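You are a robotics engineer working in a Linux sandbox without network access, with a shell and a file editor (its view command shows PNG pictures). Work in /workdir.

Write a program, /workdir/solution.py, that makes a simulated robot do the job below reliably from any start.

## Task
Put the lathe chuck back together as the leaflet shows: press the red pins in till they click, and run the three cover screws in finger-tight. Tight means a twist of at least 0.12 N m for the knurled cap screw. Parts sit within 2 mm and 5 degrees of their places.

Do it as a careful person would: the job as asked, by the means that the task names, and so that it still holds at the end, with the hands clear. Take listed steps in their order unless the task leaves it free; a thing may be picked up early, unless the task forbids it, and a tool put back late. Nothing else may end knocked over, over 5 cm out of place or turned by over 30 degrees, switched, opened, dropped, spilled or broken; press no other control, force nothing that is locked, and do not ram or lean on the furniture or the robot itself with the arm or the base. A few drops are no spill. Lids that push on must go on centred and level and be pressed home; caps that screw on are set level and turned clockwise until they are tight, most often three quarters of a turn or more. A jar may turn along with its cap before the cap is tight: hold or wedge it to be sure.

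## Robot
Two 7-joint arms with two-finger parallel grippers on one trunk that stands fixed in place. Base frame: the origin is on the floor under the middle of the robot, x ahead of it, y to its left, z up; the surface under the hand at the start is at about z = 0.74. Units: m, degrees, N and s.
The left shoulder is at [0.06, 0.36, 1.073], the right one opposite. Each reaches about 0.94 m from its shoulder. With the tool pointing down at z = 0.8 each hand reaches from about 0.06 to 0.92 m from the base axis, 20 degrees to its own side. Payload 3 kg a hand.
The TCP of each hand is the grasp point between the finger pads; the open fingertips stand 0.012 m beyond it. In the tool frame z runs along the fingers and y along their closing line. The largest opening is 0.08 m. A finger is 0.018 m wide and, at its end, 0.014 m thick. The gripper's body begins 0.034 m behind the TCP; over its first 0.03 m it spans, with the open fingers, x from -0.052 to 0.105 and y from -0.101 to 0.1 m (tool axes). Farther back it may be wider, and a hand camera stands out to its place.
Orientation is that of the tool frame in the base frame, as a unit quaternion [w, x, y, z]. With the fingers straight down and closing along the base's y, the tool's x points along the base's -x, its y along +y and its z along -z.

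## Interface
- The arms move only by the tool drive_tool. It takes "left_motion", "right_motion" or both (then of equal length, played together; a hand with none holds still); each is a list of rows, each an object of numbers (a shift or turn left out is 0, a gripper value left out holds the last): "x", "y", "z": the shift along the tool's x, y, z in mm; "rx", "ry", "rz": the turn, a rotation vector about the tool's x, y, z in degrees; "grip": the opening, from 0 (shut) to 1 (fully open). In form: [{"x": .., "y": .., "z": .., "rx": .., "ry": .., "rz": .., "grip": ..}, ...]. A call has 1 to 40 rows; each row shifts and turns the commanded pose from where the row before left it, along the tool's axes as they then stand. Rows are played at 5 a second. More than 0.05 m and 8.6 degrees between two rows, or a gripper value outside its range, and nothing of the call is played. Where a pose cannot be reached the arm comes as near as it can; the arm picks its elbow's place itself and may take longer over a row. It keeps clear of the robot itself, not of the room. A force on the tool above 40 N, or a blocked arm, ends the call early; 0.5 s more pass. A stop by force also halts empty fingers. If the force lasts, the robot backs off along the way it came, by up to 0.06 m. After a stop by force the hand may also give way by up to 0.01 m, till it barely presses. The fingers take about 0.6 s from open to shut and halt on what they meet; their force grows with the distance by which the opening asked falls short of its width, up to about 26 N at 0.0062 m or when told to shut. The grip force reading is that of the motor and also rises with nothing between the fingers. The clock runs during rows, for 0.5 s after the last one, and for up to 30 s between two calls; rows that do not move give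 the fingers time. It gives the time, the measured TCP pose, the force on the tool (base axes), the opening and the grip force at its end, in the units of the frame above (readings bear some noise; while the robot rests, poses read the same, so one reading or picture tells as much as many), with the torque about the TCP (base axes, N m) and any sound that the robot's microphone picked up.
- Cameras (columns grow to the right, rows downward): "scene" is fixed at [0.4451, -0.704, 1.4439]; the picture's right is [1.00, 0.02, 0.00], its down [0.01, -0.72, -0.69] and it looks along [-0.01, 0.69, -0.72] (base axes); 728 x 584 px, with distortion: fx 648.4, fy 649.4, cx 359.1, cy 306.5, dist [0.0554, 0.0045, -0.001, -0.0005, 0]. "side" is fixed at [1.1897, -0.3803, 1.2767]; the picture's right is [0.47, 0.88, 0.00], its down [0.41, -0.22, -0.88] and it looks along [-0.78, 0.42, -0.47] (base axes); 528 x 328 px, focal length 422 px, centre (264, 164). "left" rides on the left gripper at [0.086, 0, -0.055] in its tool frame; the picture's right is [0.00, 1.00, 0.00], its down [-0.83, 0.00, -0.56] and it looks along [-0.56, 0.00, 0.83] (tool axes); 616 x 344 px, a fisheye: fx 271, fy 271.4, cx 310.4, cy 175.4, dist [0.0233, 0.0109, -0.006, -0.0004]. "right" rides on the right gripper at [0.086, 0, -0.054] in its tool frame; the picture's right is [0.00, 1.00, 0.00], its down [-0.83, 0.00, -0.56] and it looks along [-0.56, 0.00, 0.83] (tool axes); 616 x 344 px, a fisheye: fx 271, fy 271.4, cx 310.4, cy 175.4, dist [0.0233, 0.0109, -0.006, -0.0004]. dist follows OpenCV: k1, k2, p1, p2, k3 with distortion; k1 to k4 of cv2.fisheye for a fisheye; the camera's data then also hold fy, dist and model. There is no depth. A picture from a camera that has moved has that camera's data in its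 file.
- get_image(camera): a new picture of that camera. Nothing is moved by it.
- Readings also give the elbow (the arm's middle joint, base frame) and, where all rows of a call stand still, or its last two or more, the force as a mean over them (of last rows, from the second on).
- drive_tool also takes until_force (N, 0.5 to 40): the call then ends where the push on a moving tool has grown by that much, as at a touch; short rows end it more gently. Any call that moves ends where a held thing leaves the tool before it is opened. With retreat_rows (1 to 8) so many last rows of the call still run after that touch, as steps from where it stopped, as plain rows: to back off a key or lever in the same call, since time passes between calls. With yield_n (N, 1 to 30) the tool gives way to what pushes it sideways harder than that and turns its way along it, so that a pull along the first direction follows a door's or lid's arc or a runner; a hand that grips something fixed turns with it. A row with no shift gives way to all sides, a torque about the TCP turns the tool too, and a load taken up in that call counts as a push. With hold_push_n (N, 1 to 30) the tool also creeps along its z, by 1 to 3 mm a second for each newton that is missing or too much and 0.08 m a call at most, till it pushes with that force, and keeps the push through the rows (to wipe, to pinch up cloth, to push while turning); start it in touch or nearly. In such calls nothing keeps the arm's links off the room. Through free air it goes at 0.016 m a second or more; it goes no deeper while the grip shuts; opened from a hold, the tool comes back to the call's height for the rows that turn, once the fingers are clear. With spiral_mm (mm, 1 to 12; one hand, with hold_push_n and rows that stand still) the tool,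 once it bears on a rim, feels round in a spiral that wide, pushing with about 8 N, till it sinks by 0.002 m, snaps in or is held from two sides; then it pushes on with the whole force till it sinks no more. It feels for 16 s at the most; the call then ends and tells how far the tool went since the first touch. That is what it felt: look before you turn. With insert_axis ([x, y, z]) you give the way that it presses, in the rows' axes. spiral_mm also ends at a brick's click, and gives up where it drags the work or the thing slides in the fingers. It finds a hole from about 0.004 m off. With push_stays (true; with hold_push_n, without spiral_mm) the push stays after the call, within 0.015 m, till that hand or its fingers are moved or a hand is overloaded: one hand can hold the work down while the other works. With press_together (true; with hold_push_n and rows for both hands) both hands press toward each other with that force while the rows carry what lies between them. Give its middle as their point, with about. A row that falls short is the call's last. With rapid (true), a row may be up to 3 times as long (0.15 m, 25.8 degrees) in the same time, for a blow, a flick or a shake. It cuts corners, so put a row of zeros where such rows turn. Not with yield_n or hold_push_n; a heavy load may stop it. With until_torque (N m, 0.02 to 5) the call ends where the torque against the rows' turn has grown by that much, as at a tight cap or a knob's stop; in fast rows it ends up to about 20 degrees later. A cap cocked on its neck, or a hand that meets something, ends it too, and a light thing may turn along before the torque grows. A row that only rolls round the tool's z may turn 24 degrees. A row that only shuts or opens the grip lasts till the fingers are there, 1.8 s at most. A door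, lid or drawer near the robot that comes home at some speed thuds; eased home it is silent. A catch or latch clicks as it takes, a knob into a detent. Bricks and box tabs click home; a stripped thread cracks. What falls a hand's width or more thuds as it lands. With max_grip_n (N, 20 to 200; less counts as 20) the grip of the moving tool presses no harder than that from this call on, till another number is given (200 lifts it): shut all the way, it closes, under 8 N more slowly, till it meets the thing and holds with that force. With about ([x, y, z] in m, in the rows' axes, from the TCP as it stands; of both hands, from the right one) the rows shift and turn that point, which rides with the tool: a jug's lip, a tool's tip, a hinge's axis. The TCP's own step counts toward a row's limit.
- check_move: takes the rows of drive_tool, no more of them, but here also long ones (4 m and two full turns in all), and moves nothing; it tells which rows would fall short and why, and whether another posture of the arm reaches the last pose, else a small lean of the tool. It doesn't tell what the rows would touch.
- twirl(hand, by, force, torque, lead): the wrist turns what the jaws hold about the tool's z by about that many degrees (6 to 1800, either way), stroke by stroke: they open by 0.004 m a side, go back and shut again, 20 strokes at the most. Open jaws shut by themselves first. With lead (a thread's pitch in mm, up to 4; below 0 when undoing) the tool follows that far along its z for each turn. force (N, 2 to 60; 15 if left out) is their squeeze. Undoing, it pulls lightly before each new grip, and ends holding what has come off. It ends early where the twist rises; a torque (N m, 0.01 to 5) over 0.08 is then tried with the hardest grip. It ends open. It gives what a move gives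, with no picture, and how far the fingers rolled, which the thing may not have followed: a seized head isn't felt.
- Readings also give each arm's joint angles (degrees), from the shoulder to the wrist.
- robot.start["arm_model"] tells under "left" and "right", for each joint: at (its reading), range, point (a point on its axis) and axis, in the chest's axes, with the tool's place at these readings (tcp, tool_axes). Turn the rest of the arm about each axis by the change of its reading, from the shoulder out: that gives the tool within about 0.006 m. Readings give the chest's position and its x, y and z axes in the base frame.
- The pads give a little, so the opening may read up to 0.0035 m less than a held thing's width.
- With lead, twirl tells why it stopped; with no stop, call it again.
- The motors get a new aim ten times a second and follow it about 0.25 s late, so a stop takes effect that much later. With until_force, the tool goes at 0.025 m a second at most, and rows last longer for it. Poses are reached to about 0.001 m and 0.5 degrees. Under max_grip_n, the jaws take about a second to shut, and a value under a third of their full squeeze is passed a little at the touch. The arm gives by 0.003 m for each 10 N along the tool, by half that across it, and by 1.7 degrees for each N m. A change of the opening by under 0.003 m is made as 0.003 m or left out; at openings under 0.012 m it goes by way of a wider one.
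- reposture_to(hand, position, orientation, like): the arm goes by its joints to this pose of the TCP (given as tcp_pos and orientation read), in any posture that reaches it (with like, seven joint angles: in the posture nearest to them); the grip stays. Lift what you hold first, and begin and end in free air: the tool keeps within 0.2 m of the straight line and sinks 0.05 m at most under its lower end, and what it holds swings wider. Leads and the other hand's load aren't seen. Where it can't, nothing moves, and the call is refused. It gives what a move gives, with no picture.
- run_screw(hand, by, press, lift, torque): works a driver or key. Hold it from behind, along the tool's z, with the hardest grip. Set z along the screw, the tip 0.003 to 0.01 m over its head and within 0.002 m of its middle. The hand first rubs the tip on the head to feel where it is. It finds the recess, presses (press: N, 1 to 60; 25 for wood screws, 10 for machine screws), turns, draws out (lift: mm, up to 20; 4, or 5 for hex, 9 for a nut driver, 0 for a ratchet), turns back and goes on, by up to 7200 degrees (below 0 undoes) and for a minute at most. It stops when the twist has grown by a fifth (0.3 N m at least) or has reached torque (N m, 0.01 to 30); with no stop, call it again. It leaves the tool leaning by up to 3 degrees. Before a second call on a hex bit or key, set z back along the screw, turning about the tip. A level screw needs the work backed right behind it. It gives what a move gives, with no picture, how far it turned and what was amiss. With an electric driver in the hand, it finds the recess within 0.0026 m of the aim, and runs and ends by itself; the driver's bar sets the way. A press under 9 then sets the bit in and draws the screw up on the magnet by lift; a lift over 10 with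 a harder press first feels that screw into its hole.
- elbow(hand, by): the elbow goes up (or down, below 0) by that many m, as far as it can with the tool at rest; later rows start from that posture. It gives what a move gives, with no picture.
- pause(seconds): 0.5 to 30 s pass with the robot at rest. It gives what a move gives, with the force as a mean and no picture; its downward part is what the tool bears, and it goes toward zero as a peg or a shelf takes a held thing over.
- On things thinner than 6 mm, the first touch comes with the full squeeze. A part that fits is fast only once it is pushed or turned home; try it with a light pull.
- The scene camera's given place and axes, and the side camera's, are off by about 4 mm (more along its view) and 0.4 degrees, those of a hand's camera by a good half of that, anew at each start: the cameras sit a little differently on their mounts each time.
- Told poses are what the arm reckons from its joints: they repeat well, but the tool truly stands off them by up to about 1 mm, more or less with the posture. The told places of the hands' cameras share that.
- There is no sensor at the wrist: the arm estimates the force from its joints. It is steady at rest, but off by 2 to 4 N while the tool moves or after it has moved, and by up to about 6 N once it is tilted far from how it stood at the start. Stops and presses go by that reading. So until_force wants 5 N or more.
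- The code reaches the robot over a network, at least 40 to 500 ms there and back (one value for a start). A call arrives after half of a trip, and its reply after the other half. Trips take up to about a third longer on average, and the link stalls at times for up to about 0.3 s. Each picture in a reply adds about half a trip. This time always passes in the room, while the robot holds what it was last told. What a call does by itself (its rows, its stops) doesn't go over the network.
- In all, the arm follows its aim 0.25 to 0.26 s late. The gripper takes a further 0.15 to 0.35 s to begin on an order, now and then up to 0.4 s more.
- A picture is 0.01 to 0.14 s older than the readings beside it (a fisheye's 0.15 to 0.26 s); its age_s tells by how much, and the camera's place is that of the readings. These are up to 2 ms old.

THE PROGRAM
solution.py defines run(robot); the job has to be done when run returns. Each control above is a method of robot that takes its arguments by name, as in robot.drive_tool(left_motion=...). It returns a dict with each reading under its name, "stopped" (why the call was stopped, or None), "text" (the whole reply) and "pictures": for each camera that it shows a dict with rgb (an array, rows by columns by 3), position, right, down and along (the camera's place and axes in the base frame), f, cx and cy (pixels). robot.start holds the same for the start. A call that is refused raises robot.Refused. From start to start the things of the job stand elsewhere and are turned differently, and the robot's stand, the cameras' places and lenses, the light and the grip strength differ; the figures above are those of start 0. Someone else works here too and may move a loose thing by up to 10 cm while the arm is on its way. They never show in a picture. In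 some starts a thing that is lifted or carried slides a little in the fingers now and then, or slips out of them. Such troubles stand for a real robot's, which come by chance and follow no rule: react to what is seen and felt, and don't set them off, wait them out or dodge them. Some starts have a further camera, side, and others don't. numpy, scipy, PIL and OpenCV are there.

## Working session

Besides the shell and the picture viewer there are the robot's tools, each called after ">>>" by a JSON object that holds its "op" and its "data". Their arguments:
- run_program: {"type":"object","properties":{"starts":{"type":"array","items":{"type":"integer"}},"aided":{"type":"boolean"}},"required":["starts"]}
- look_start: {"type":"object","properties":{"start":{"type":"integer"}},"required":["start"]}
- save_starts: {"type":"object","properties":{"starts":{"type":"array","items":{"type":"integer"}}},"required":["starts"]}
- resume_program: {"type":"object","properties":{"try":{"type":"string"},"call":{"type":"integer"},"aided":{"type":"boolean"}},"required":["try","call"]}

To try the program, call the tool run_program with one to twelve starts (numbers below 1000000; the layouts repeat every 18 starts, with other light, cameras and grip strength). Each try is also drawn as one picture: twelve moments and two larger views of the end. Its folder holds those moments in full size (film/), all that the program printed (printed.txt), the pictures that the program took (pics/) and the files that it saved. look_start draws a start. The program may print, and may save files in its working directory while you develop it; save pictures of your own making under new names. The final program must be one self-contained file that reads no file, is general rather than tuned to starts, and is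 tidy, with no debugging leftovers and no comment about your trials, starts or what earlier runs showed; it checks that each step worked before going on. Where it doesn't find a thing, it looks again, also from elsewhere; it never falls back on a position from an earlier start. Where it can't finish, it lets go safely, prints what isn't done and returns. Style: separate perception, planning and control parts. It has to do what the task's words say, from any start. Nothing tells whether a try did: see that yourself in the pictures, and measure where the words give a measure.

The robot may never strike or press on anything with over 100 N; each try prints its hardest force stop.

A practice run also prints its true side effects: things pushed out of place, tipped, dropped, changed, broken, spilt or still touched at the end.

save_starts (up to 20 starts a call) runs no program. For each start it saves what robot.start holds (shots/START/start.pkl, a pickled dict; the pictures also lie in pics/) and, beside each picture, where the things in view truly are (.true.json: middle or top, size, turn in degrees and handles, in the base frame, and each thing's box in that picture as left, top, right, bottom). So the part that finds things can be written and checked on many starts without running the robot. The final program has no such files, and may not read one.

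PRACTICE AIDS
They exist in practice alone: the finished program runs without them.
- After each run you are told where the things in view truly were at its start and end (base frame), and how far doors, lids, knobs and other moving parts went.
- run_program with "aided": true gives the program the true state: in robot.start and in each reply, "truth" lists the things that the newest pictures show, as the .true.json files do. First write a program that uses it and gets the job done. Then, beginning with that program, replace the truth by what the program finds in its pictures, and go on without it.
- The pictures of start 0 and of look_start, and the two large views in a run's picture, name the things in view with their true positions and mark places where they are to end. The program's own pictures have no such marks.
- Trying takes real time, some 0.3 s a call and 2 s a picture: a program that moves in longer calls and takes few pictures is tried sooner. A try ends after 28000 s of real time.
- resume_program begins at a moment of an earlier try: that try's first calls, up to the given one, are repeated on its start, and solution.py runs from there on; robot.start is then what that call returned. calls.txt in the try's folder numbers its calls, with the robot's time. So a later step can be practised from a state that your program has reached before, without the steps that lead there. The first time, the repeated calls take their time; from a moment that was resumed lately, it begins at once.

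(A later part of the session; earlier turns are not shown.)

>>> {"op": "run_program", "data": {"starts": [2,3,5,6,8,10,12,13,14,15,16,17], "aided": true}}

```text
start 2: the program ran to its end; ended at 1368 s after 687 calls; force stops 0; side effects: none; picture: runs/021_start2/film.png
truly, at the start (base frame, m): scroll gear middle [0.607, 0.175, 0.752], turned -33.0 degrees; thrust ring middle [0.468, 0.189, 0.744], turned -67.0 degrees; back cover middle [0.508, 0.328, 0.75], turned 92.0 degrees; pinion middle [0.542, -0.162, 0.761], turned -86.0 degrees; pinion middle [0.546, -0.227, 0.761], turned -86.0 degrees; pinion middle [0.551, -0.292, 0.761], turned -86.0 degrees; retaining pin middle [0.378, 0.043, 0.746], turned -8.0 degrees; knurled cap screw middle [0.334, 0.118, 0.748], turned 76.0 degrees; retaining pin middle [0.366, -0.103, 0.746], turned -86.0 degrees; knurled cap screw middle [0.361, -0.012, 0.748], turned -131.0 degrees; retaining pin middle [0.357, -0.298, 0.746], turned -129.0 degrees; knurled cap screw middle [0.421, -0.198, 0.748], turned -36.0 degrees; leaflet middle [0.808, 0.155, 0.873], turned -86.0 degrees; parts block middle [0.59, -0.224, 0.749], turned -86.0 degrees
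truly, at the end (base frame, m): thrust ring middle [0.52, 0.05, 0.802], turned -158.0 degrees; back cover middle [0.525, 0.043, 0.817], turned 30.0 degrees; pinion middle [0.569, 0.05, 0.794], turned 90.0 degrees; pinion middle [0.495, 0.093, 0.794], turned -150.0 degrees; pinion middle [0.495, 0.008, 0.794], turned -30.0 degrees; retaining pin middle [0.58, 0.05, 0.81], turned -141.0 degrees; knurled cap screw middle [0.46, 0.05, 0.813], turned -52.0 degrees; retaining pin middle [0.49, 0.102, 0.81], turned 91.0 degrees; knurled cap screw middle [0.55, 0.102, 0.813], turned -56.0 degrees; retaining pin middle [0.49, -0.002, 0.81], turned -80.0 degrees; knurled cap screw middle [0.55, -0.002, 0.813], turned -63.0 degrees; parts block middle [0.59, -0.224, 0.749], turned -86.0 degrees
Setback with the red pin: the red pin slipped out of the fingers.
Setback with the screw: it is not where it was seen.
The chuck is together: the pins are pressed home and the screws are tight.
cpu 156 calls 687 pics 101

start 3: the program ran to its end; ended at 1293 s after 703 calls; force stops 0; side effects: none; picture: runs/021_start3/film.png
truly, at the start (base frame, m): scroll gear middle [0.558, 0.192, 0.752], turned 62.0 degrees; thrust ring middle [0.303, 0.059, 0.744], turned -169.0 degrees; back cover middle [0.433, 0.389, 0.75], turned -172.0 degrees; pinion middle [0.45, -0.155, 0.761], turned -90.0 degrees; pinion middle [0.45, -0.22, 0.761], turned -90.0 degrees; pinion middle [0.45, -0.285, 0.761], turned -90.0 degrees; retaining pin middle [0.343, -0.259, 0.746], turned -94.0 degrees; knurled cap screw middle [0.467, -0.366, 0.748], turned -84.0 degrees; retaining pin middle [0.587, -0.07, 0.746], turned 143.0 degrees; knurled cap screw middle [0.326, -0.085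, 0.748], turned -101.0 degrees; retaining pin middle [0.312, -0.15, 0.746], turned -56.0 degrees; knurled cap screw middle [0.62, 0.03, 0.748], turned -130.0 degrees; leaflet middle [0.767, 0.131, 0.873], turned -92.0 degrees; parts block middle [0.494, -0.22, 0.749], turned -90.0 degrees; lid middle [1.035, -0.26, 1.065], turned 90.0 degrees
truly, at the end (base frame, m): scroll gear middle [0.47, 0.05, 0.786], turned 123.0 degrees; thrust ring middle [0.47, 0.05, 0.802], turned 40.0 degrees; back cover middle [0.462, 0.05, 0.817], turned -90.0 degrees; pinion middle [0.519, 0.05, 0.794], turned 90.0 degrees; pinion middle [0.445, 0.093, 0.794], turned 30.0 degrees; pinion middle [0.404, -0.095, 0.749], turned 154.0 degrees; retaining pin middle [0.44, -0.002, 0.81], turned 63.0 degrees; knurled cap screw middle [0.41, 0.05, 0.813], turned -62.0 degrees; retaining pin middle [0.53, 0.05, 0.81], turned -129.0 degrees; knurled cap screw middle [0.5, 0.102, 0.813], turned -56.0 degrees; retaining pin middle [0.44, 0.102, 0.81], turned -86.0 degrees; knurled cap screw middle [0.5, -0.002, 0.813], turned 3.0 degrees; parts block middle [0.494, -0.22, 0.749], turned -90.0 degrees
Setback with the thrust ring: it has been moved.
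Setback with the pinion: the pinion slipped out of the fingers.
Setback with the screw: the fingers closed to 15.2 mm, which is not its width.
The chuck is together: the pins are pressed home and the screws are tight.
cpu 187 calls 703 pics 115

start 5: the program ran to its end; ended at 782 s after 258 calls; force stops 0; side effects: none; picture: runs/021_start5/film.png
truly, at the start (base frame, m): scroll gear middle [0.325, 0.02, 0.752], turned -155.0 degrees; thrust ring middle [0.442, 0.186, 0.744], turned -177.0 degrees; back cover middle [0.476, 0.33, 0.75], turned -179.0 degrees; pinion middle [0.427, -0.3, 0.761], turned -85.0 degrees; pinion middle [0.432, -0.365, 0.761], turned -85.0 degrees; pinion middle [0.438, -0.429, 0.761], turned -85.0 degrees; retaining pin middle [0.551, -0.171, 0.746], turned -47.0 degrees; knurled cap screw middle [0.313, -0.33, 0.748], turned -13.0 degrees; retaining pin middle [0.307, -0.119, 0.746], turned -26.0 degrees; knurled cap screw middle [0.589, -0.398, 0.747], turned 28.0 degrees; retaining pin middle [0.353, -0.13, 0.746], turned 165.0 degrees; knurled cap screw middle [0.675, -0.242, 0.748], turned 79.0 degrees; parts block middle [0.476, -0.361, 0.749], turned -85.0 degrees; leaflet middle [0.707, 0.027, 0.873], turned -82.0 degrees
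truly, at the end (base frame, m): scroll gear middle [0.47, -0.05, 0.786], turned -3.0 degrees; thrust ring middle [0.47, -0.05, 0.802], turned 149.0 degrees; back cover middle [0.476, 0.33, 0.75], turned -179.0 degrees; pinion middle [0.519, -0.05, 0.794], turned 91.0 degrees; pinion middle [0.446, -0.007, 0.794], turned -150.0 degrees; pinion middle [0.39, -0.237, 0.749], turned 60.0 degrees; retaining pin middle [0.551, -0.171, 0.746], turned -47.0 degrees; knurled cap screw middle [0.313, -0.33, 0.748], turned -13.0 degrees; retaining pin middle [0.307, -0.119, 0.746], turned -26.0 degrees; knurled cap screw middle [0.589, -0.398, 0.747], turned 28.0 degrees; retaining pin middle [0.353, -0.13, 0.746], turned 165.0 degrees; knurled cap screw middle [0.675, -0.242, 0.748], turned 79.0 degrees; parts block middle [0.476, -0.361, 0.749], turned -85.0 degrees
truly, parts that move: spray bottle trigger turns from 0 (shut) to 20 (open) degrees: -0 at the start, -0 to -0 on the way, -0 at the end
Setback with the pinion: it stuck 3.2 mm short of its place.
Setback with the pinion: it is not where it was seen.
Setback with the pinion: the right hand finds no place to look from.
Setback with the pinion: the right hand finds no place to look from.
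Setback with the pinion: no hand can get at the pinion.
Setback with the pinion: it has been moved.
Setback with the pinion: no hand can get at the pinion.
Setback with the pinion: no hand can get at the pinion.
Setback with the pinion: no hand can get at the pinion.
Not done: the pinion at 240 degrees round the chuck.
Not done: the red pin at 0 degrees round the chuck.
Not done: the red pin at 120 degrees round the chuck.
Not done: the red pin at 240 degrees round the chuck.
Not done: the cover at 60 degrees round the chuck.
Not done: the screw at 60 degrees round the chuck.
Not done: the screw at 180 degrees round the chuck.
Not done: the screw at 300 degrees round the chuck.
cpu 492 calls 258 pics 70

start 6: the program ran to its end; ended at 1796 s after 808 calls; force stops 3, the hardest at 58 N; side effects: none; picture: runs/021_start6/film.png
truly, at the start (base frame, m): scroll gear middle [0.678, 0.209, 0.752], turned 56.0 degrees; thrust ring middle [0.487, 0.232, 0.744], turned -150.0 degrees; back cover middle [0.663, 0.407, 0.75], turned 126.0 degrees; pinion middle [0.618, -0.155, 0.761], turned -92.0 degrees; pinion middle [0.616, -0.22, 0.761], turned -92.0 degrees; pinion middle [0.614, -0.285, 0.761], turned -92.0 degrees; retaining pin middle [0.457, 0.046, 0.746], turned -95.0 degrees; knurled cap screw middle [0.741, 0.016, 0.748], turned -176.0 degrees; retaining pin middle [0.521, -0.179, 0.746], turned 140.0 degrees; knurled cap screw middle [0.878, -0.325, 0.748], turned 141.0 degrees; retaining pin middle [0.771, -0.073, 0.746], turned -10.0 degrees; knurled cap screw middle [0.7, -0.079, 0.748], turned 57.0 degrees; parts block middle [0.66, -0.222, 0.749], turned -92.0 degrees; leaflet middle [0.906, -0.01, 0.873], turned -88.0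 degrees
truly, at the end (base frame, m): thrust ring middle [0.62, 0.05, 0.802], turned -2.0 degrees; back cover middle [0.612, 0.05, 0.817], turned -90.0 degrees; pinion middle [0.669, 0.05, 0.794], turned 90.0 degrees; pinion middle [0.596, 0.092, 0.794], turned -150.0 degrees; pinion middle [0.521, -0.125, 0.749], turned -36.0 degrees; retaining pin middle [0.68, 0.05, 0.81], turned 141.0 degrees; knurled cap screw middle [0.65, 0.102, 0.813], turned -57.0 degrees; retaining pin middle [0.59, -0.002, 0.81], turned 151.0 degrees; knurled cap screw middle [0.65, -0.002, 0.813], turned -13.0 degrees; retaining pin middle [0.59, 0.102, 0.81], turned -161.0 degrees; knurled cap screw middle [0.56, 0.05, 0.813], turned -45.0 degrees
Setback with the scroll gear: it stuck 4.0 mm short of its place.
Setback with the thrust ring: the thrust ring slipped out of the fingers.
Setback with the thrust ring: it has been moved.
Setback with the red pin: a move of the left hand was stopped: stopped in row 2 (left hand): the held thing left the tool; the commanded pose is now the measured one.
Setback with the screw: the screw slipped out of the fingers.
The chuck is together: the pins are pressed home and the screws are tight.
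cpu 188 calls 808 pics 122

start 8: the program ran to its end; ended at 1049 s after 582 calls; force stops 0; side effects: none; picture: runs/021_start8/film.png
truly, at the start (base frame, m): scroll gear middle [0.487, 0.28, 0.752], turned 111.0 degrees; thrust ring middle [0.293, 0.288, 0.744], turned -18.0 degrees; back cover middle [0.396, 0.47, 0.75], turned -69.0 degrees; pinion middle [0.42, -0.122, 0.761], turned -90.0 degrees; pinion middle [0.421, -0.187, 0.761], turned -90.0 degrees; pinion middle [0.421, -0.252, 0.761], turned -90.0 degrees; retaining pin middle [0.327, 0.023, 0.746], turned -71.0 degrees; knurled cap screw middle [0.593, -0.115, 0.748], turned -149.0 degrees; retaining pin middle [0.584, -0.071, 0.746], turned 150.0 degrees; knurled cap screw middle [0.47, -0.033, 0.748], turned -127.0 degrees; retaining pin middle [0.333, 0.116, 0.746], turned -140.0 degrees; knurled cap screw middle [0.618, -0.194, 0.748], turned 91.0 degrees; parts block middle [0.464, -0.187, 0.749], turned -90.0 degrees; leaflet middle [0.767, 0.171, 0.873], turned -89.0 degrees; lid middle [1.035, -0.21, 1.065], turned 90.0 degrees; cutting fluid bottle middle [1.035, -0.21, 0.961], turned 90.0 degrees
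truly, at the end (base frame, m): scroll gear middle [0.47, 0.1, 0.786], turned -97.0 degrees; thrust ring middle [0.47, 0.1, 0.802], turned -19.0 degrees; back cover middle [0.474, 0.108, 0.817], turned 150.0 degrees; pinion middle [0.519, 0.1, 0.794], turned 90.0 degrees; pinion middle [0.445, 0.143, 0.794], turned -150.0 degrees; pinion middle [0.445, 0.058, 0.794], turned -30.0 degrees; retaining pin middle [0.44, 0.152, 0.81], turned 68.0 degrees; knurled cap screw middle [0.41, 0.1, 0.813], turned -61.0 degrees; retaining pin middle [0.44, 0.048, 0.81], turned 65.0 degrees; knurled cap screw middle [0.5, 0.152, 0.813], turned -46.0 degrees; retaining pin middle [0.53, 0.1, 0.81], turned 148.0 degrees; knurled cap screw middle [0.5, 0.048, 0.813], turned -58.0 degrees; parts block middle [0.464, -0.187, 0.749], turned -90.0 degrees
The chuck is together: the pins are pressed home and the screws are tight.
cpu 114 calls 582 pics 81

start 10: the program ran to its end; ended at 1365 s after 663 calls; force stops 0; side effects: none; picture: runs/021_start10/film.png
truly, at the start (base frame, m): scroll gear middle [0.387, 0.12, 0.752], turned -92.0 degrees; thrust ring middle [0.421, 0.297, 0.744], turned -72.0 degrees; back cover middle [0.583, 0.177, 0.75], turned 48.0 degrees; pinion middle [0.5, -0.205, 0.761], turned -90.0 degrees; pinion middle [0.5, -0.27, 0.761], turned -90.0 degrees; pinion middle [0.5, -0.335, 0.761], turned -90.0 degrees; retaining pin middle [0.81, -0.276, 0.746], turned 101.0 degrees; knurled cap screw middle [0.527, -0.422, 0.748], turned 36.0 degrees; retaining pin middle [0.375, 0.029, 0.746], turned -119.0 degrees; knurled cap screw middle [0.47, -0.127, 0.748], turned -122.0 degrees; retaining pin middle [0.415, -0.276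, 0.746], turned -154.0 degrees; knurled cap screw middle [0.64, -0.107, 0.748], turned 59.0 degrees; parts block middle [0.544, -0.27, 0.749], turned -90.0 degrees; leaflet middle [0.818, -0.011, 0.873], turned -81.0 degrees
truly, at the end (base frame, m): scroll gear middle [0.52, 0.0, 0.786], turned -22.0 degrees; thrust ring middle [0.52, 0.0, 0.802], turned 51.0 degrees; back cover middle [0.524, -0.008, 0.817], turned 30.0 degrees; pinion middle [0.495, 0.043, 0.794], turned -150.0 degrees; pinion middle [0.495, -0.042, 0.794], turned -30.0 degrees; pinion middle [0.569, 0.0, 0.794], turned 90.0 degrees; retaining pin middle [0.58, 0.0, 0.81], turned 123.0 degrees; knurled cap screw middle [0.55, 0.052, 0.813], turned -75.0 degrees; retaining pin middle [0.49, 0.052, 0.81], turned 161.0 degrees; knurled cap screw middle [0.46, 0.0, 0.813], turned -77.0 degrees; retaining pin middle [0.49, -0.052, 0.81], turned 65.0 degrees; knurled cap screw middle [0.55, -0.052, 0.813], turned -91.0 degrees; parts block middle [0.544, -0.27, 0.749], turned -90.0 degrees
Setback with the red pin: a move of the left hand was stopped: stopped in row 2 (left hand): the held thing left the tool; the commanded pose is now the measured one.
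Setback with the red pin: it does not stand in its hole.
Setback with the cover: it is not where it was seen.
The chuck is together: the pins are pressed home and the screws are tight.
cpu 191 calls 663 pics 96

start 12: the program ran to its end; ended at 2380 s after 985 calls; force stops 1, the hardest at 40 N; side effects: none; picture: runs/021_start12/film.png
truly, at the start (base frame, m): scroll gear middle [0.513, 0.215, 0.752], turned 46.0 degrees; thrust ring middle [0.605, 0.358, 0.744], turned 116.0 degrees; back cover middle [0.519, 0.497, 0.75], turned -134.0 degrees; pinion middle [0.603, -0.128, 0.761], turned -89.0 degrees; pinion middle [0.604, -0.193, 0.761], turned -89.0 degrees; pinion middle [0.606, -0.258, 0.761], turned -89.0 degrees; retaining pin middle [0.429, 0.062, 0.746], turned -104.0 degrees; knurled cap screw middle [0.639, -0.039, 0.748], turned 101.0 degrees; retaining pin middle [0.831, -0.146, 0.746], turned -10.0 degrees; knurled cap screw middle [0.454, -0.268, 0.748], turned -169.0 degrees; retaining pin middle [0.713, -0.004, 0.746], turned 37.0 degrees; knurled cap screw middle [0.559, -0.046, 0.748], turned 122.0 degrees; parts block middle [0.648, -0.192, 0.749], turned -89.0 degrees; leaflet middle [0.93, 0.135, 0.873], turned -80.0 degrees
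truly, at the end (base frame, m): scroll gear middle [0.62, 0.1, 0.786], turned 22.0 degrees; thrust ring middle [0.62, 0.1, 0.802], turned -5.0 degrees; back cover middle [0.624, 0.107, 0.817], turned 150.0 degrees; pinion middle [0.595, 0.143, 0.794], turned -150.0 degrees; pinion middle [0.477, -0.267, 0.749], turned -61.0 degrees; pinion middle [0.669, 0.1, 0.794], turned -90.0 degrees; retaining pin middle [0.59, 0.048, 0.81], turned 151.0 degrees; knurled cap screw middle [0.56, 0.1, 0.813], turned -33.0 degrees; retaining pin middle [0.68, 0.1, 0.81], turned -78.0 degrees; knurled cap screw middle [0.65, 0.152, 0.813], turned -121.0 degrees; retaining pin middle [0.59, 0.152, 0.81], turned 108.0 degrees; knurled cap screw middle [0.65, 0.048, 0.813], turned -76.0 degrees
Setback with the pinion: it stuck 2.4 mm short of its place.
Setback with the pinion: it is not where it was seen.
Setback with the pinion: it is not where it was seen.
Setback with the pinion: it is not where it was seen.
Setback with the pinion: no hand can get at the pinion.
Setback with the pinion: no hand can get at the pinion.
Setback with the pinion: it stuck 5.0 mm short of its place.
Setback with the pinion: the fingers closed to 0.0 mm, which is not its width.
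Setback with the pinion: no hand can get at the pinion.
Setback with the pinion: no hand can get at the pinion.
Setback with the pinion: no hand can get at the pinion.
Setback with the pinion: it is not where it was seen.
Setback with the pinion: no hand can get at the pinion.
Setback with the pinion: it is not where it was seen.
Setback with the screw: the fingers met something on the way down.
Setback with the screw: the fingers met something on the way down.
Setback with the screw: the fingers met something on the way down.
Setback with the screw: it has been moved.
The chuck is together: the pins are pressed home and the screws are tight.
cpu 930 calls 985 pics 201

start 13: the program ran to its end; ended at 1440 s after 670 calls; force stops 0; side effects: none; picture: runs/021_start13/film.png
truly, at the start (base frame, m): scroll gear middle [0.664, 0.167, 0.752], turned -47.0 degrees; thrust ring middle [0.408, -0.016, 0.744], turned 104.0 degrees; back cover middle [0.573, 0.445, 0.75], turned -163.0 degrees; pinion middle [0.441, -0.168, 0.761], turned -71.0 degrees; pinion middle [0.462, -0.229, 0.761], turned -71.0 degrees; pinion middle [0.483, -0.291, 0.761], turned -71.0 degrees; retaining pin middle [0.525, 0.144, 0.746], turned 118.0 degrees; knurled cap screw middle [0.424, 0.064, 0.748], turned 119.0 degrees; retaining pin middle [0.525, -0.384, 0.746], turned -4.0 degrees; knurled cap screw middle [0.713, -0.019, 0.748], turned -80.0 degrees; retaining pin middle [0.503, -0.054, 0.746], turned -100.0 degrees; knurled cap screw middle [0.764, -0.232, 0.748], turned -37.0 degrees; parts block middle [0.503, -0.215, 0.749], turned -71.0 degrees; leaflet middle [0.874, 0.053, 0.873], turned -88.0 degrees
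truly, at the end (base frame, m): scroll gear middle [0.57, 0.05, 0.786], turned -38.0 degrees; thrust ring middle [0.57, 0.05, 0.802], turned 47.0 degrees; back cover middle [0.574, 0.057, 0.817], turned 150.0 degrees; pinion middle [0.619, 0.05, 0.794], turned 90.0 degrees; pinion middle [0.545, 0.093, 0.794], turned -150.0 degrees; pinion middle [0.545, 0.008, 0.794], turned -30.0 degrees; retaining pin middle [0.63, 0.05, 0.81], turned 113.0 degrees; knurled cap screw middle [0.6, 0.102, 0.813], turned -31.0 degrees; retaining pin middle [0.54, -0.002, 0.81], turned -118.0 degrees; knurled cap screw middle [0.51, 0.05, 0.813], turned 168.0 degrees; retaining pin middle [0.54, 0.102, 0.81], turned 124.0 degrees; knurled cap screw middle [0.6, -0.002, 0.813], turned -43.0 degrees; parts block middle [0.503, -0.215, 0.749], turned -71.0 degrees
Setback with the screw: the screw slipped out of the fingers.
The chuck is together: the pins are pressed home and the screws are tight.
cpu 159 calls 670 pics 98

start 14: the program ran to its end; ended at 1406 s after 732 calls; force stops 0; side effects: none; picture: runs/021_start14/film.png
truly, at the start (base frame, m): scroll gear middle [0.642, 0.319, 0.752], turned 87.0 degrees; thrust ring middle [0.413, 0.272, 0.744], turned 6.0 degrees; back cover middle [0.62, 0.464, 0.75], turned -74.0 degrees; pinion middle [0.523, -0.11, 0.761], turned -84.0 degrees; pinion middle [0.531, -0.175, 0.761], turned -84.0 degrees; pinion middle [0.538, -0.239, 0.761], turned -84.0 degrees; retaining pin middle [0.588, 0.017, 0.746], turned -166.0 degrees; knurled cap screw middle [0.76, -0.04, 0.748], turned 141.0 degrees; retaining pin middle [0.463, 0.048, 0.746], turned 54.0 degrees; knurled cap screw middle [0.441, 0.101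, 0.748], turned -127.0 degrees; retaining pin middle [0.812, -0.187, 0.746], turned 74.0 degrees; knurled cap screw middle [0.708, 0.041, 0.748], turned -8.0 degrees; parts block middle [0.574, -0.17, 0.749], turned -84.0 degrees; leaflet middle [0.864, 0.221, 0.873], turned -95.0 degrees
truly, at the end (base frame, m): scroll gear middle [0.57, 0.15, 0.786], turned -33.0 degrees; thrust ring middle [0.57, 0.15, 0.802], turned 151.0 degrees; back cover middle [0.574, 0.157, 0.817], turned 150.0 degrees; pinion middle [0.619, 0.15, 0.794], turned 90.0 degrees; pinion middle [0.545, 0.193, 0.794], turned -150.0 degrees; pinion middle [0.545, 0.107, 0.794], turned -30.0 degrees; retaining pin middle [0.63, 0.15, 0.81], turned 98.0 degrees; knurled cap screw middle [0.6, 0.098, 0.813], turned 115.0 degrees; retaining pin middle [0.54, 0.202, 0.81], turned -67.0 degrees; knurled cap screw middle [0.6, 0.202, 0.813], turned -38.0 degrees; retaining pin middle [0.54, 0.098, 0.81], turned -40.0 degrees; knurled cap screw middle [0.51, 0.15, 0.813], turned -59.0 degrees
Setback with the pinion: it stuck 5.6 mm short of its place.
Setback with the pinion: it is not where it was seen.
Setback with the screw: the screw slipped out of the fingers.
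The chuck is together: the pins are pressed home and the screws are tight.
cpu 191 calls 732 pics 111

start 15: the program ran to its end; ended at 1590 s after 729 calls; force stops 0; side effects: none; picture: runs/021_start15/film.png
truly, at the start (base frame, m): scroll gear middle [0.614, 0.106, 0.752], turned -73.0 degrees; thrust ring middle [0.397, 0.121, 0.744], turned -142.0 degrees; back cover middle [0.544, 0.352, 0.75], turned -150.0 degrees; pinion middle [0.507, -0.288, 0.761], turned -77.0 degrees; pinion middle [0.521, -0.351, 0.761], turned -77.0 degrees; pinion middle [0.536, -0.414, 0.761], turned -77.0 degrees; retaining pin middle [0.42, -0.131, 0.746], turned -148.0 degrees; knurled cap screw middle [0.42, 0.035, 0.748], turned 133.0 degrees; retaining pin middle [0.624, -0.216, 0.746], turned 46.0 degrees; knurled cap screw middle [0.707, -0.092, 0.748], turned -90.0 degrees; retaining pin middle [0.724, -0.36, 0.746], turned -8.0 degrees; knurled cap screw middle [0.532, -0.185, 0.748], turned -129.0 degrees; parts block middle [0.564, -0.341, 0.749], turned -77.0 degrees
truly, at the end (base frame, m): scroll gear middle [0.57, -0.05, 0.786], turned -132.0 degrees; thrust ring middle [0.57, -0.05, 0.802], turned 99.0 degrees; back cover middle [0.574, -0.043, 0.817], turned 150.0 degrees; pinion middle [0.619, -0.05, 0.794], turned 90.0 degrees; pinion middle [0.545, -0.007, 0.794], turned -150.0 degrees; pinion middle [0.506, -0.163, 0.749], turned -36.0 degrees; retaining pin middle [0.63, -0.05, 0.81], turned 56.0 degrees; knurled cap screw middle [0.51, -0.05, 0.813], turned -69.0 degrees; retaining pin middle [0.54, 0.002, 0.81], turned 160.0 degrees; knurled cap screw middle [0.6, 0.002, 0.813], turned -70.0 degrees; retaining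 pin middle [0.54, -0.102, 0.81], turned 178.0 degrees; knurled cap screw middle [0.6, -0.102, 0.813], turned -19.0 degrees; parts block middle [0.564, -0.341, 0.749], turned -77.0 degrees
Setback with the screw: the fingers met something on the way down.
Setback with the screw: the fingers met something on the way down.
Setback with the screw: the screw slipped out of the fingers.
The chuck is together: the pins are pressed home and the screws are tight.
cpu 156 calls 729 pics 110

start 16: the program ran to its end; ended at 1984 s after 684 calls; force stops 0; side effects: none; picture: runs/021_start16/film.png
truly, at the start (base frame, m): scroll gear middle [0.374, 0.214, 0.752], turned 164.0 degrees; thrust ring middle [0.44, 0.075, 0.744], turned 129.0 degrees; back cover middle [0.539, 0.408, 0.75], turned 23.0 degrees; pinion middle [0.503, -0.294, 0.761], turned -88.0 degrees; pinion middle [0.505, -0.359, 0.761], turned -88.0 degrees; pinion middle [0.507, -0.424, 0.761], turned -88.0 degrees; retaining pin middle [0.599, -0.062, 0.756], turned -70.0 degrees; knurled cap screw middle [0.75, -0.371, 0.748], turned -104.0 degrees; retaining pin middle [0.513, -0.468, 0.751], turned -129.0 degrees; knurled cap screw middle [0.647, -0.179, 0.748], turned 47.0 degrees; retaining pin middle [0.361, -0.279, 0.746], turned -71.0 degrees; knurled cap screw middle [0.341, -0.344, 0.748], turned 5.0 degrees; parts block middle [0.549, -0.358, 0.749], turned -88.0 degrees; leaflet middle [0.821, -0.074, 0.873], turned -94.0 degrees
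truly, at the end (base frame, m): scroll gear middle [0.52, -0.05, 0.786], turned 143.0 degrees; thrust ring middle [0.52, -0.05, 0.802], turned 158.0 degrees; back cover middle [0.539, 0.408, 0.75], turned 23.0 degrees; pinion middle [0.495, -0.007, 0.794], turned -150.0 degrees; pinion middle [0.458, -0.15, 0.749], turned -134.0 degrees; pinion middle [0.569, -0.05, 0.794], turned 90.0 degrees; retaining pin middle [0.599, -0.062, 0.756], turned -70.0 degrees; knurled cap screw middle [0.75, -0.371, 0.748], turned -104.0 degrees; retaining pin middle [0.49, -0.102, 0.81], turned 128.0 degrees; knurled cap screw middle [0.647, -0.179, 0.748], turned 47.0 degrees; retaining pin middle [0.49, 0.002, 0.81], turned -99.0 degrees; knurled cap screw middle [0.341, -0.344, 0.748], turned 5.0 degrees; parts block middle [0.55, -0.352, 0.749], turned -89.0 degrees
Setback with the pinion: it stuck 3.6 mm short of its place.
Setback with the red pin: it has been moved.
Setback with the red pin: the fingers closed to 0.0 mm, which is not its width.
Setback with the red pin: the fingers closed to 0.0 mm, which is not its width.
Setback with the red pin: it has been moved.
Setback with the red pin: the red pin slipped out of the fingers.
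Setback with the red pin: it has been moved.
Setback with the red pin: it has been moved.
Setback with the red pin: no hand can get at the red pin.
Setback with the red pin: it is not where it was seen.
Setback with the red pin: no hand can get at the red pin.
Setback with the red pin: it has been moved.
Setback with the red pin: it has been moved.
Setback with the red pin: it has been moved.
Setback with the red pin: it has been moved.
Setback with the red pin: it has been moved.
Setback with the red pin: no hand can get at the red pin.
Setback with the red pin: it has been moved.
Not done: the red pin at 240 degrees round the chuck.
Not done: the cover at 60 degrees round the chuck.
Not done: the screw at 60 degrees round the chuck.
Not done: the screw at 180 degrees round the chuck.
Not done: the screw at 300 degrees round the chuck.
cpu 866 calls 684 pics 185

start 17: the program ran to its end; ended at 760 s after 289 calls; force stops 1, the hardest at 58 N; side effects: none; picture: runs/021_start17/film.png
truly, at the start (base frame, m): scroll gear middle [0.475, 0.179, 0.752], turned 161.0 degrees; thrust ring middle [0.343, 0.122, 0.744], turned 105.0 degrees; back cover middle [0.489, 0.4, 0.75], turned -12.0 degrees; pinion middle [0.487, -0.141, 0.761], turned -98.0 degrees; pinion middle [0.478, -0.205, 0.761], turned -98.0 degrees; pinion middle [0.469, -0.27, 0.761], turned -98.0 degrees; retaining pin middle [0.488, -0.366, 0.746], turned -54.0 degrees; knurled cap screw middle [0.337, -0.004, 0.748], turned -72.0 degrees; retaining pin middle [0.385, -0.169, 0.746], turned -177.0 degrees; knurled cap screw middle [0.424, -0.469, 0.748], turned -165.0 degrees; retaining pin middle [0.308, -0.256, 0.746], turned -99.0 degrees; knurled cap screw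 middle [0.535, -0.375, 0.748], turned -58.0 degrees; leaflet middle [0.756, -0.036, 0.873], turned -97.0 degrees; parts block middle [0.521, -0.211, 0.749], turned -98.0 degrees
truly, at the end (base frame, m): scroll gear middle [0.47, 0.0, 0.786], turned -24.0 degrees; thrust ring middle [0.47, 0.0, 0.802], turned -161.0 degrees; back cover middle [0.489, 0.4, 0.75], turned -12.0 degrees; pinion middle [0.519, 0.0, 0.794], turned 90.0 degrees; pinion middle [0.446, 0.042, 0.794], turned -150.0 degrees; pinion middle [0.38, -0.276, 0.763], turned 54.0 degrees; retaining pin middle [0.488, -0.366, 0.746], turned -54.0 degrees; knurled cap screw middle [0.337, -0.004, 0.748], turned -72.0 degrees; retaining pin middle [0.385, -0.169, 0.746], turned -177.0 degrees; knurled cap screw middle [0.424, -0.469, 0.748], turned -165.0 degrees; retaining pin middle [0.308, -0.256, 0.746], turned -99.0 degrees; knurled cap screw middle [0.535, -0.375, 0.748], turned -58.0 degrees; parts block middle [0.521, -0.211, 0.749], turned -98.0 degrees
truly, parts that move: spray bottle trigger turns from 0 (shut) to 20 (open) degrees: -0 at the start, -0 to -0 on the way, -0 at the end
Setback with the pinion: it stuck 4.3 mm short of its place.
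Setback with the pinion: there is no clear way for the right hand.
Setback with the pinion: it is not where it was seen.
Setback with the pinion: it is not where it was seen.
Setback with the pinion: no hand can get at the pinion.
Setback with the pinion: no hand can get at the pinion.
Setback with the pinion: it is not where it was seen.
Setback with the pinion: a move of the right hand was stopped: stopped in row 2 (right hand): the force on the tool passed its limit at 58 N (the readings are from after the stop); the commanded pose is now the measured one.
Setback with the pinion: there is no clear way for the right hand.
Not done: the pinion at 240 degrees round the chuck.
Not done: the red pin at 0 degrees round the chuck.
Not done: the red pin at 120 degrees round the chuck.
Not done: the red pin at 240 degrees round the chuck.
Not done: the cover at 60 degrees round the chuck.
Not done: the screw at 60 degrees round the chuck.
Not done: the screw at 180 degrees round the chuck.
Not done: the screw at 300 degrees round the chuck.
cpu 405 calls 289 pics 76
```

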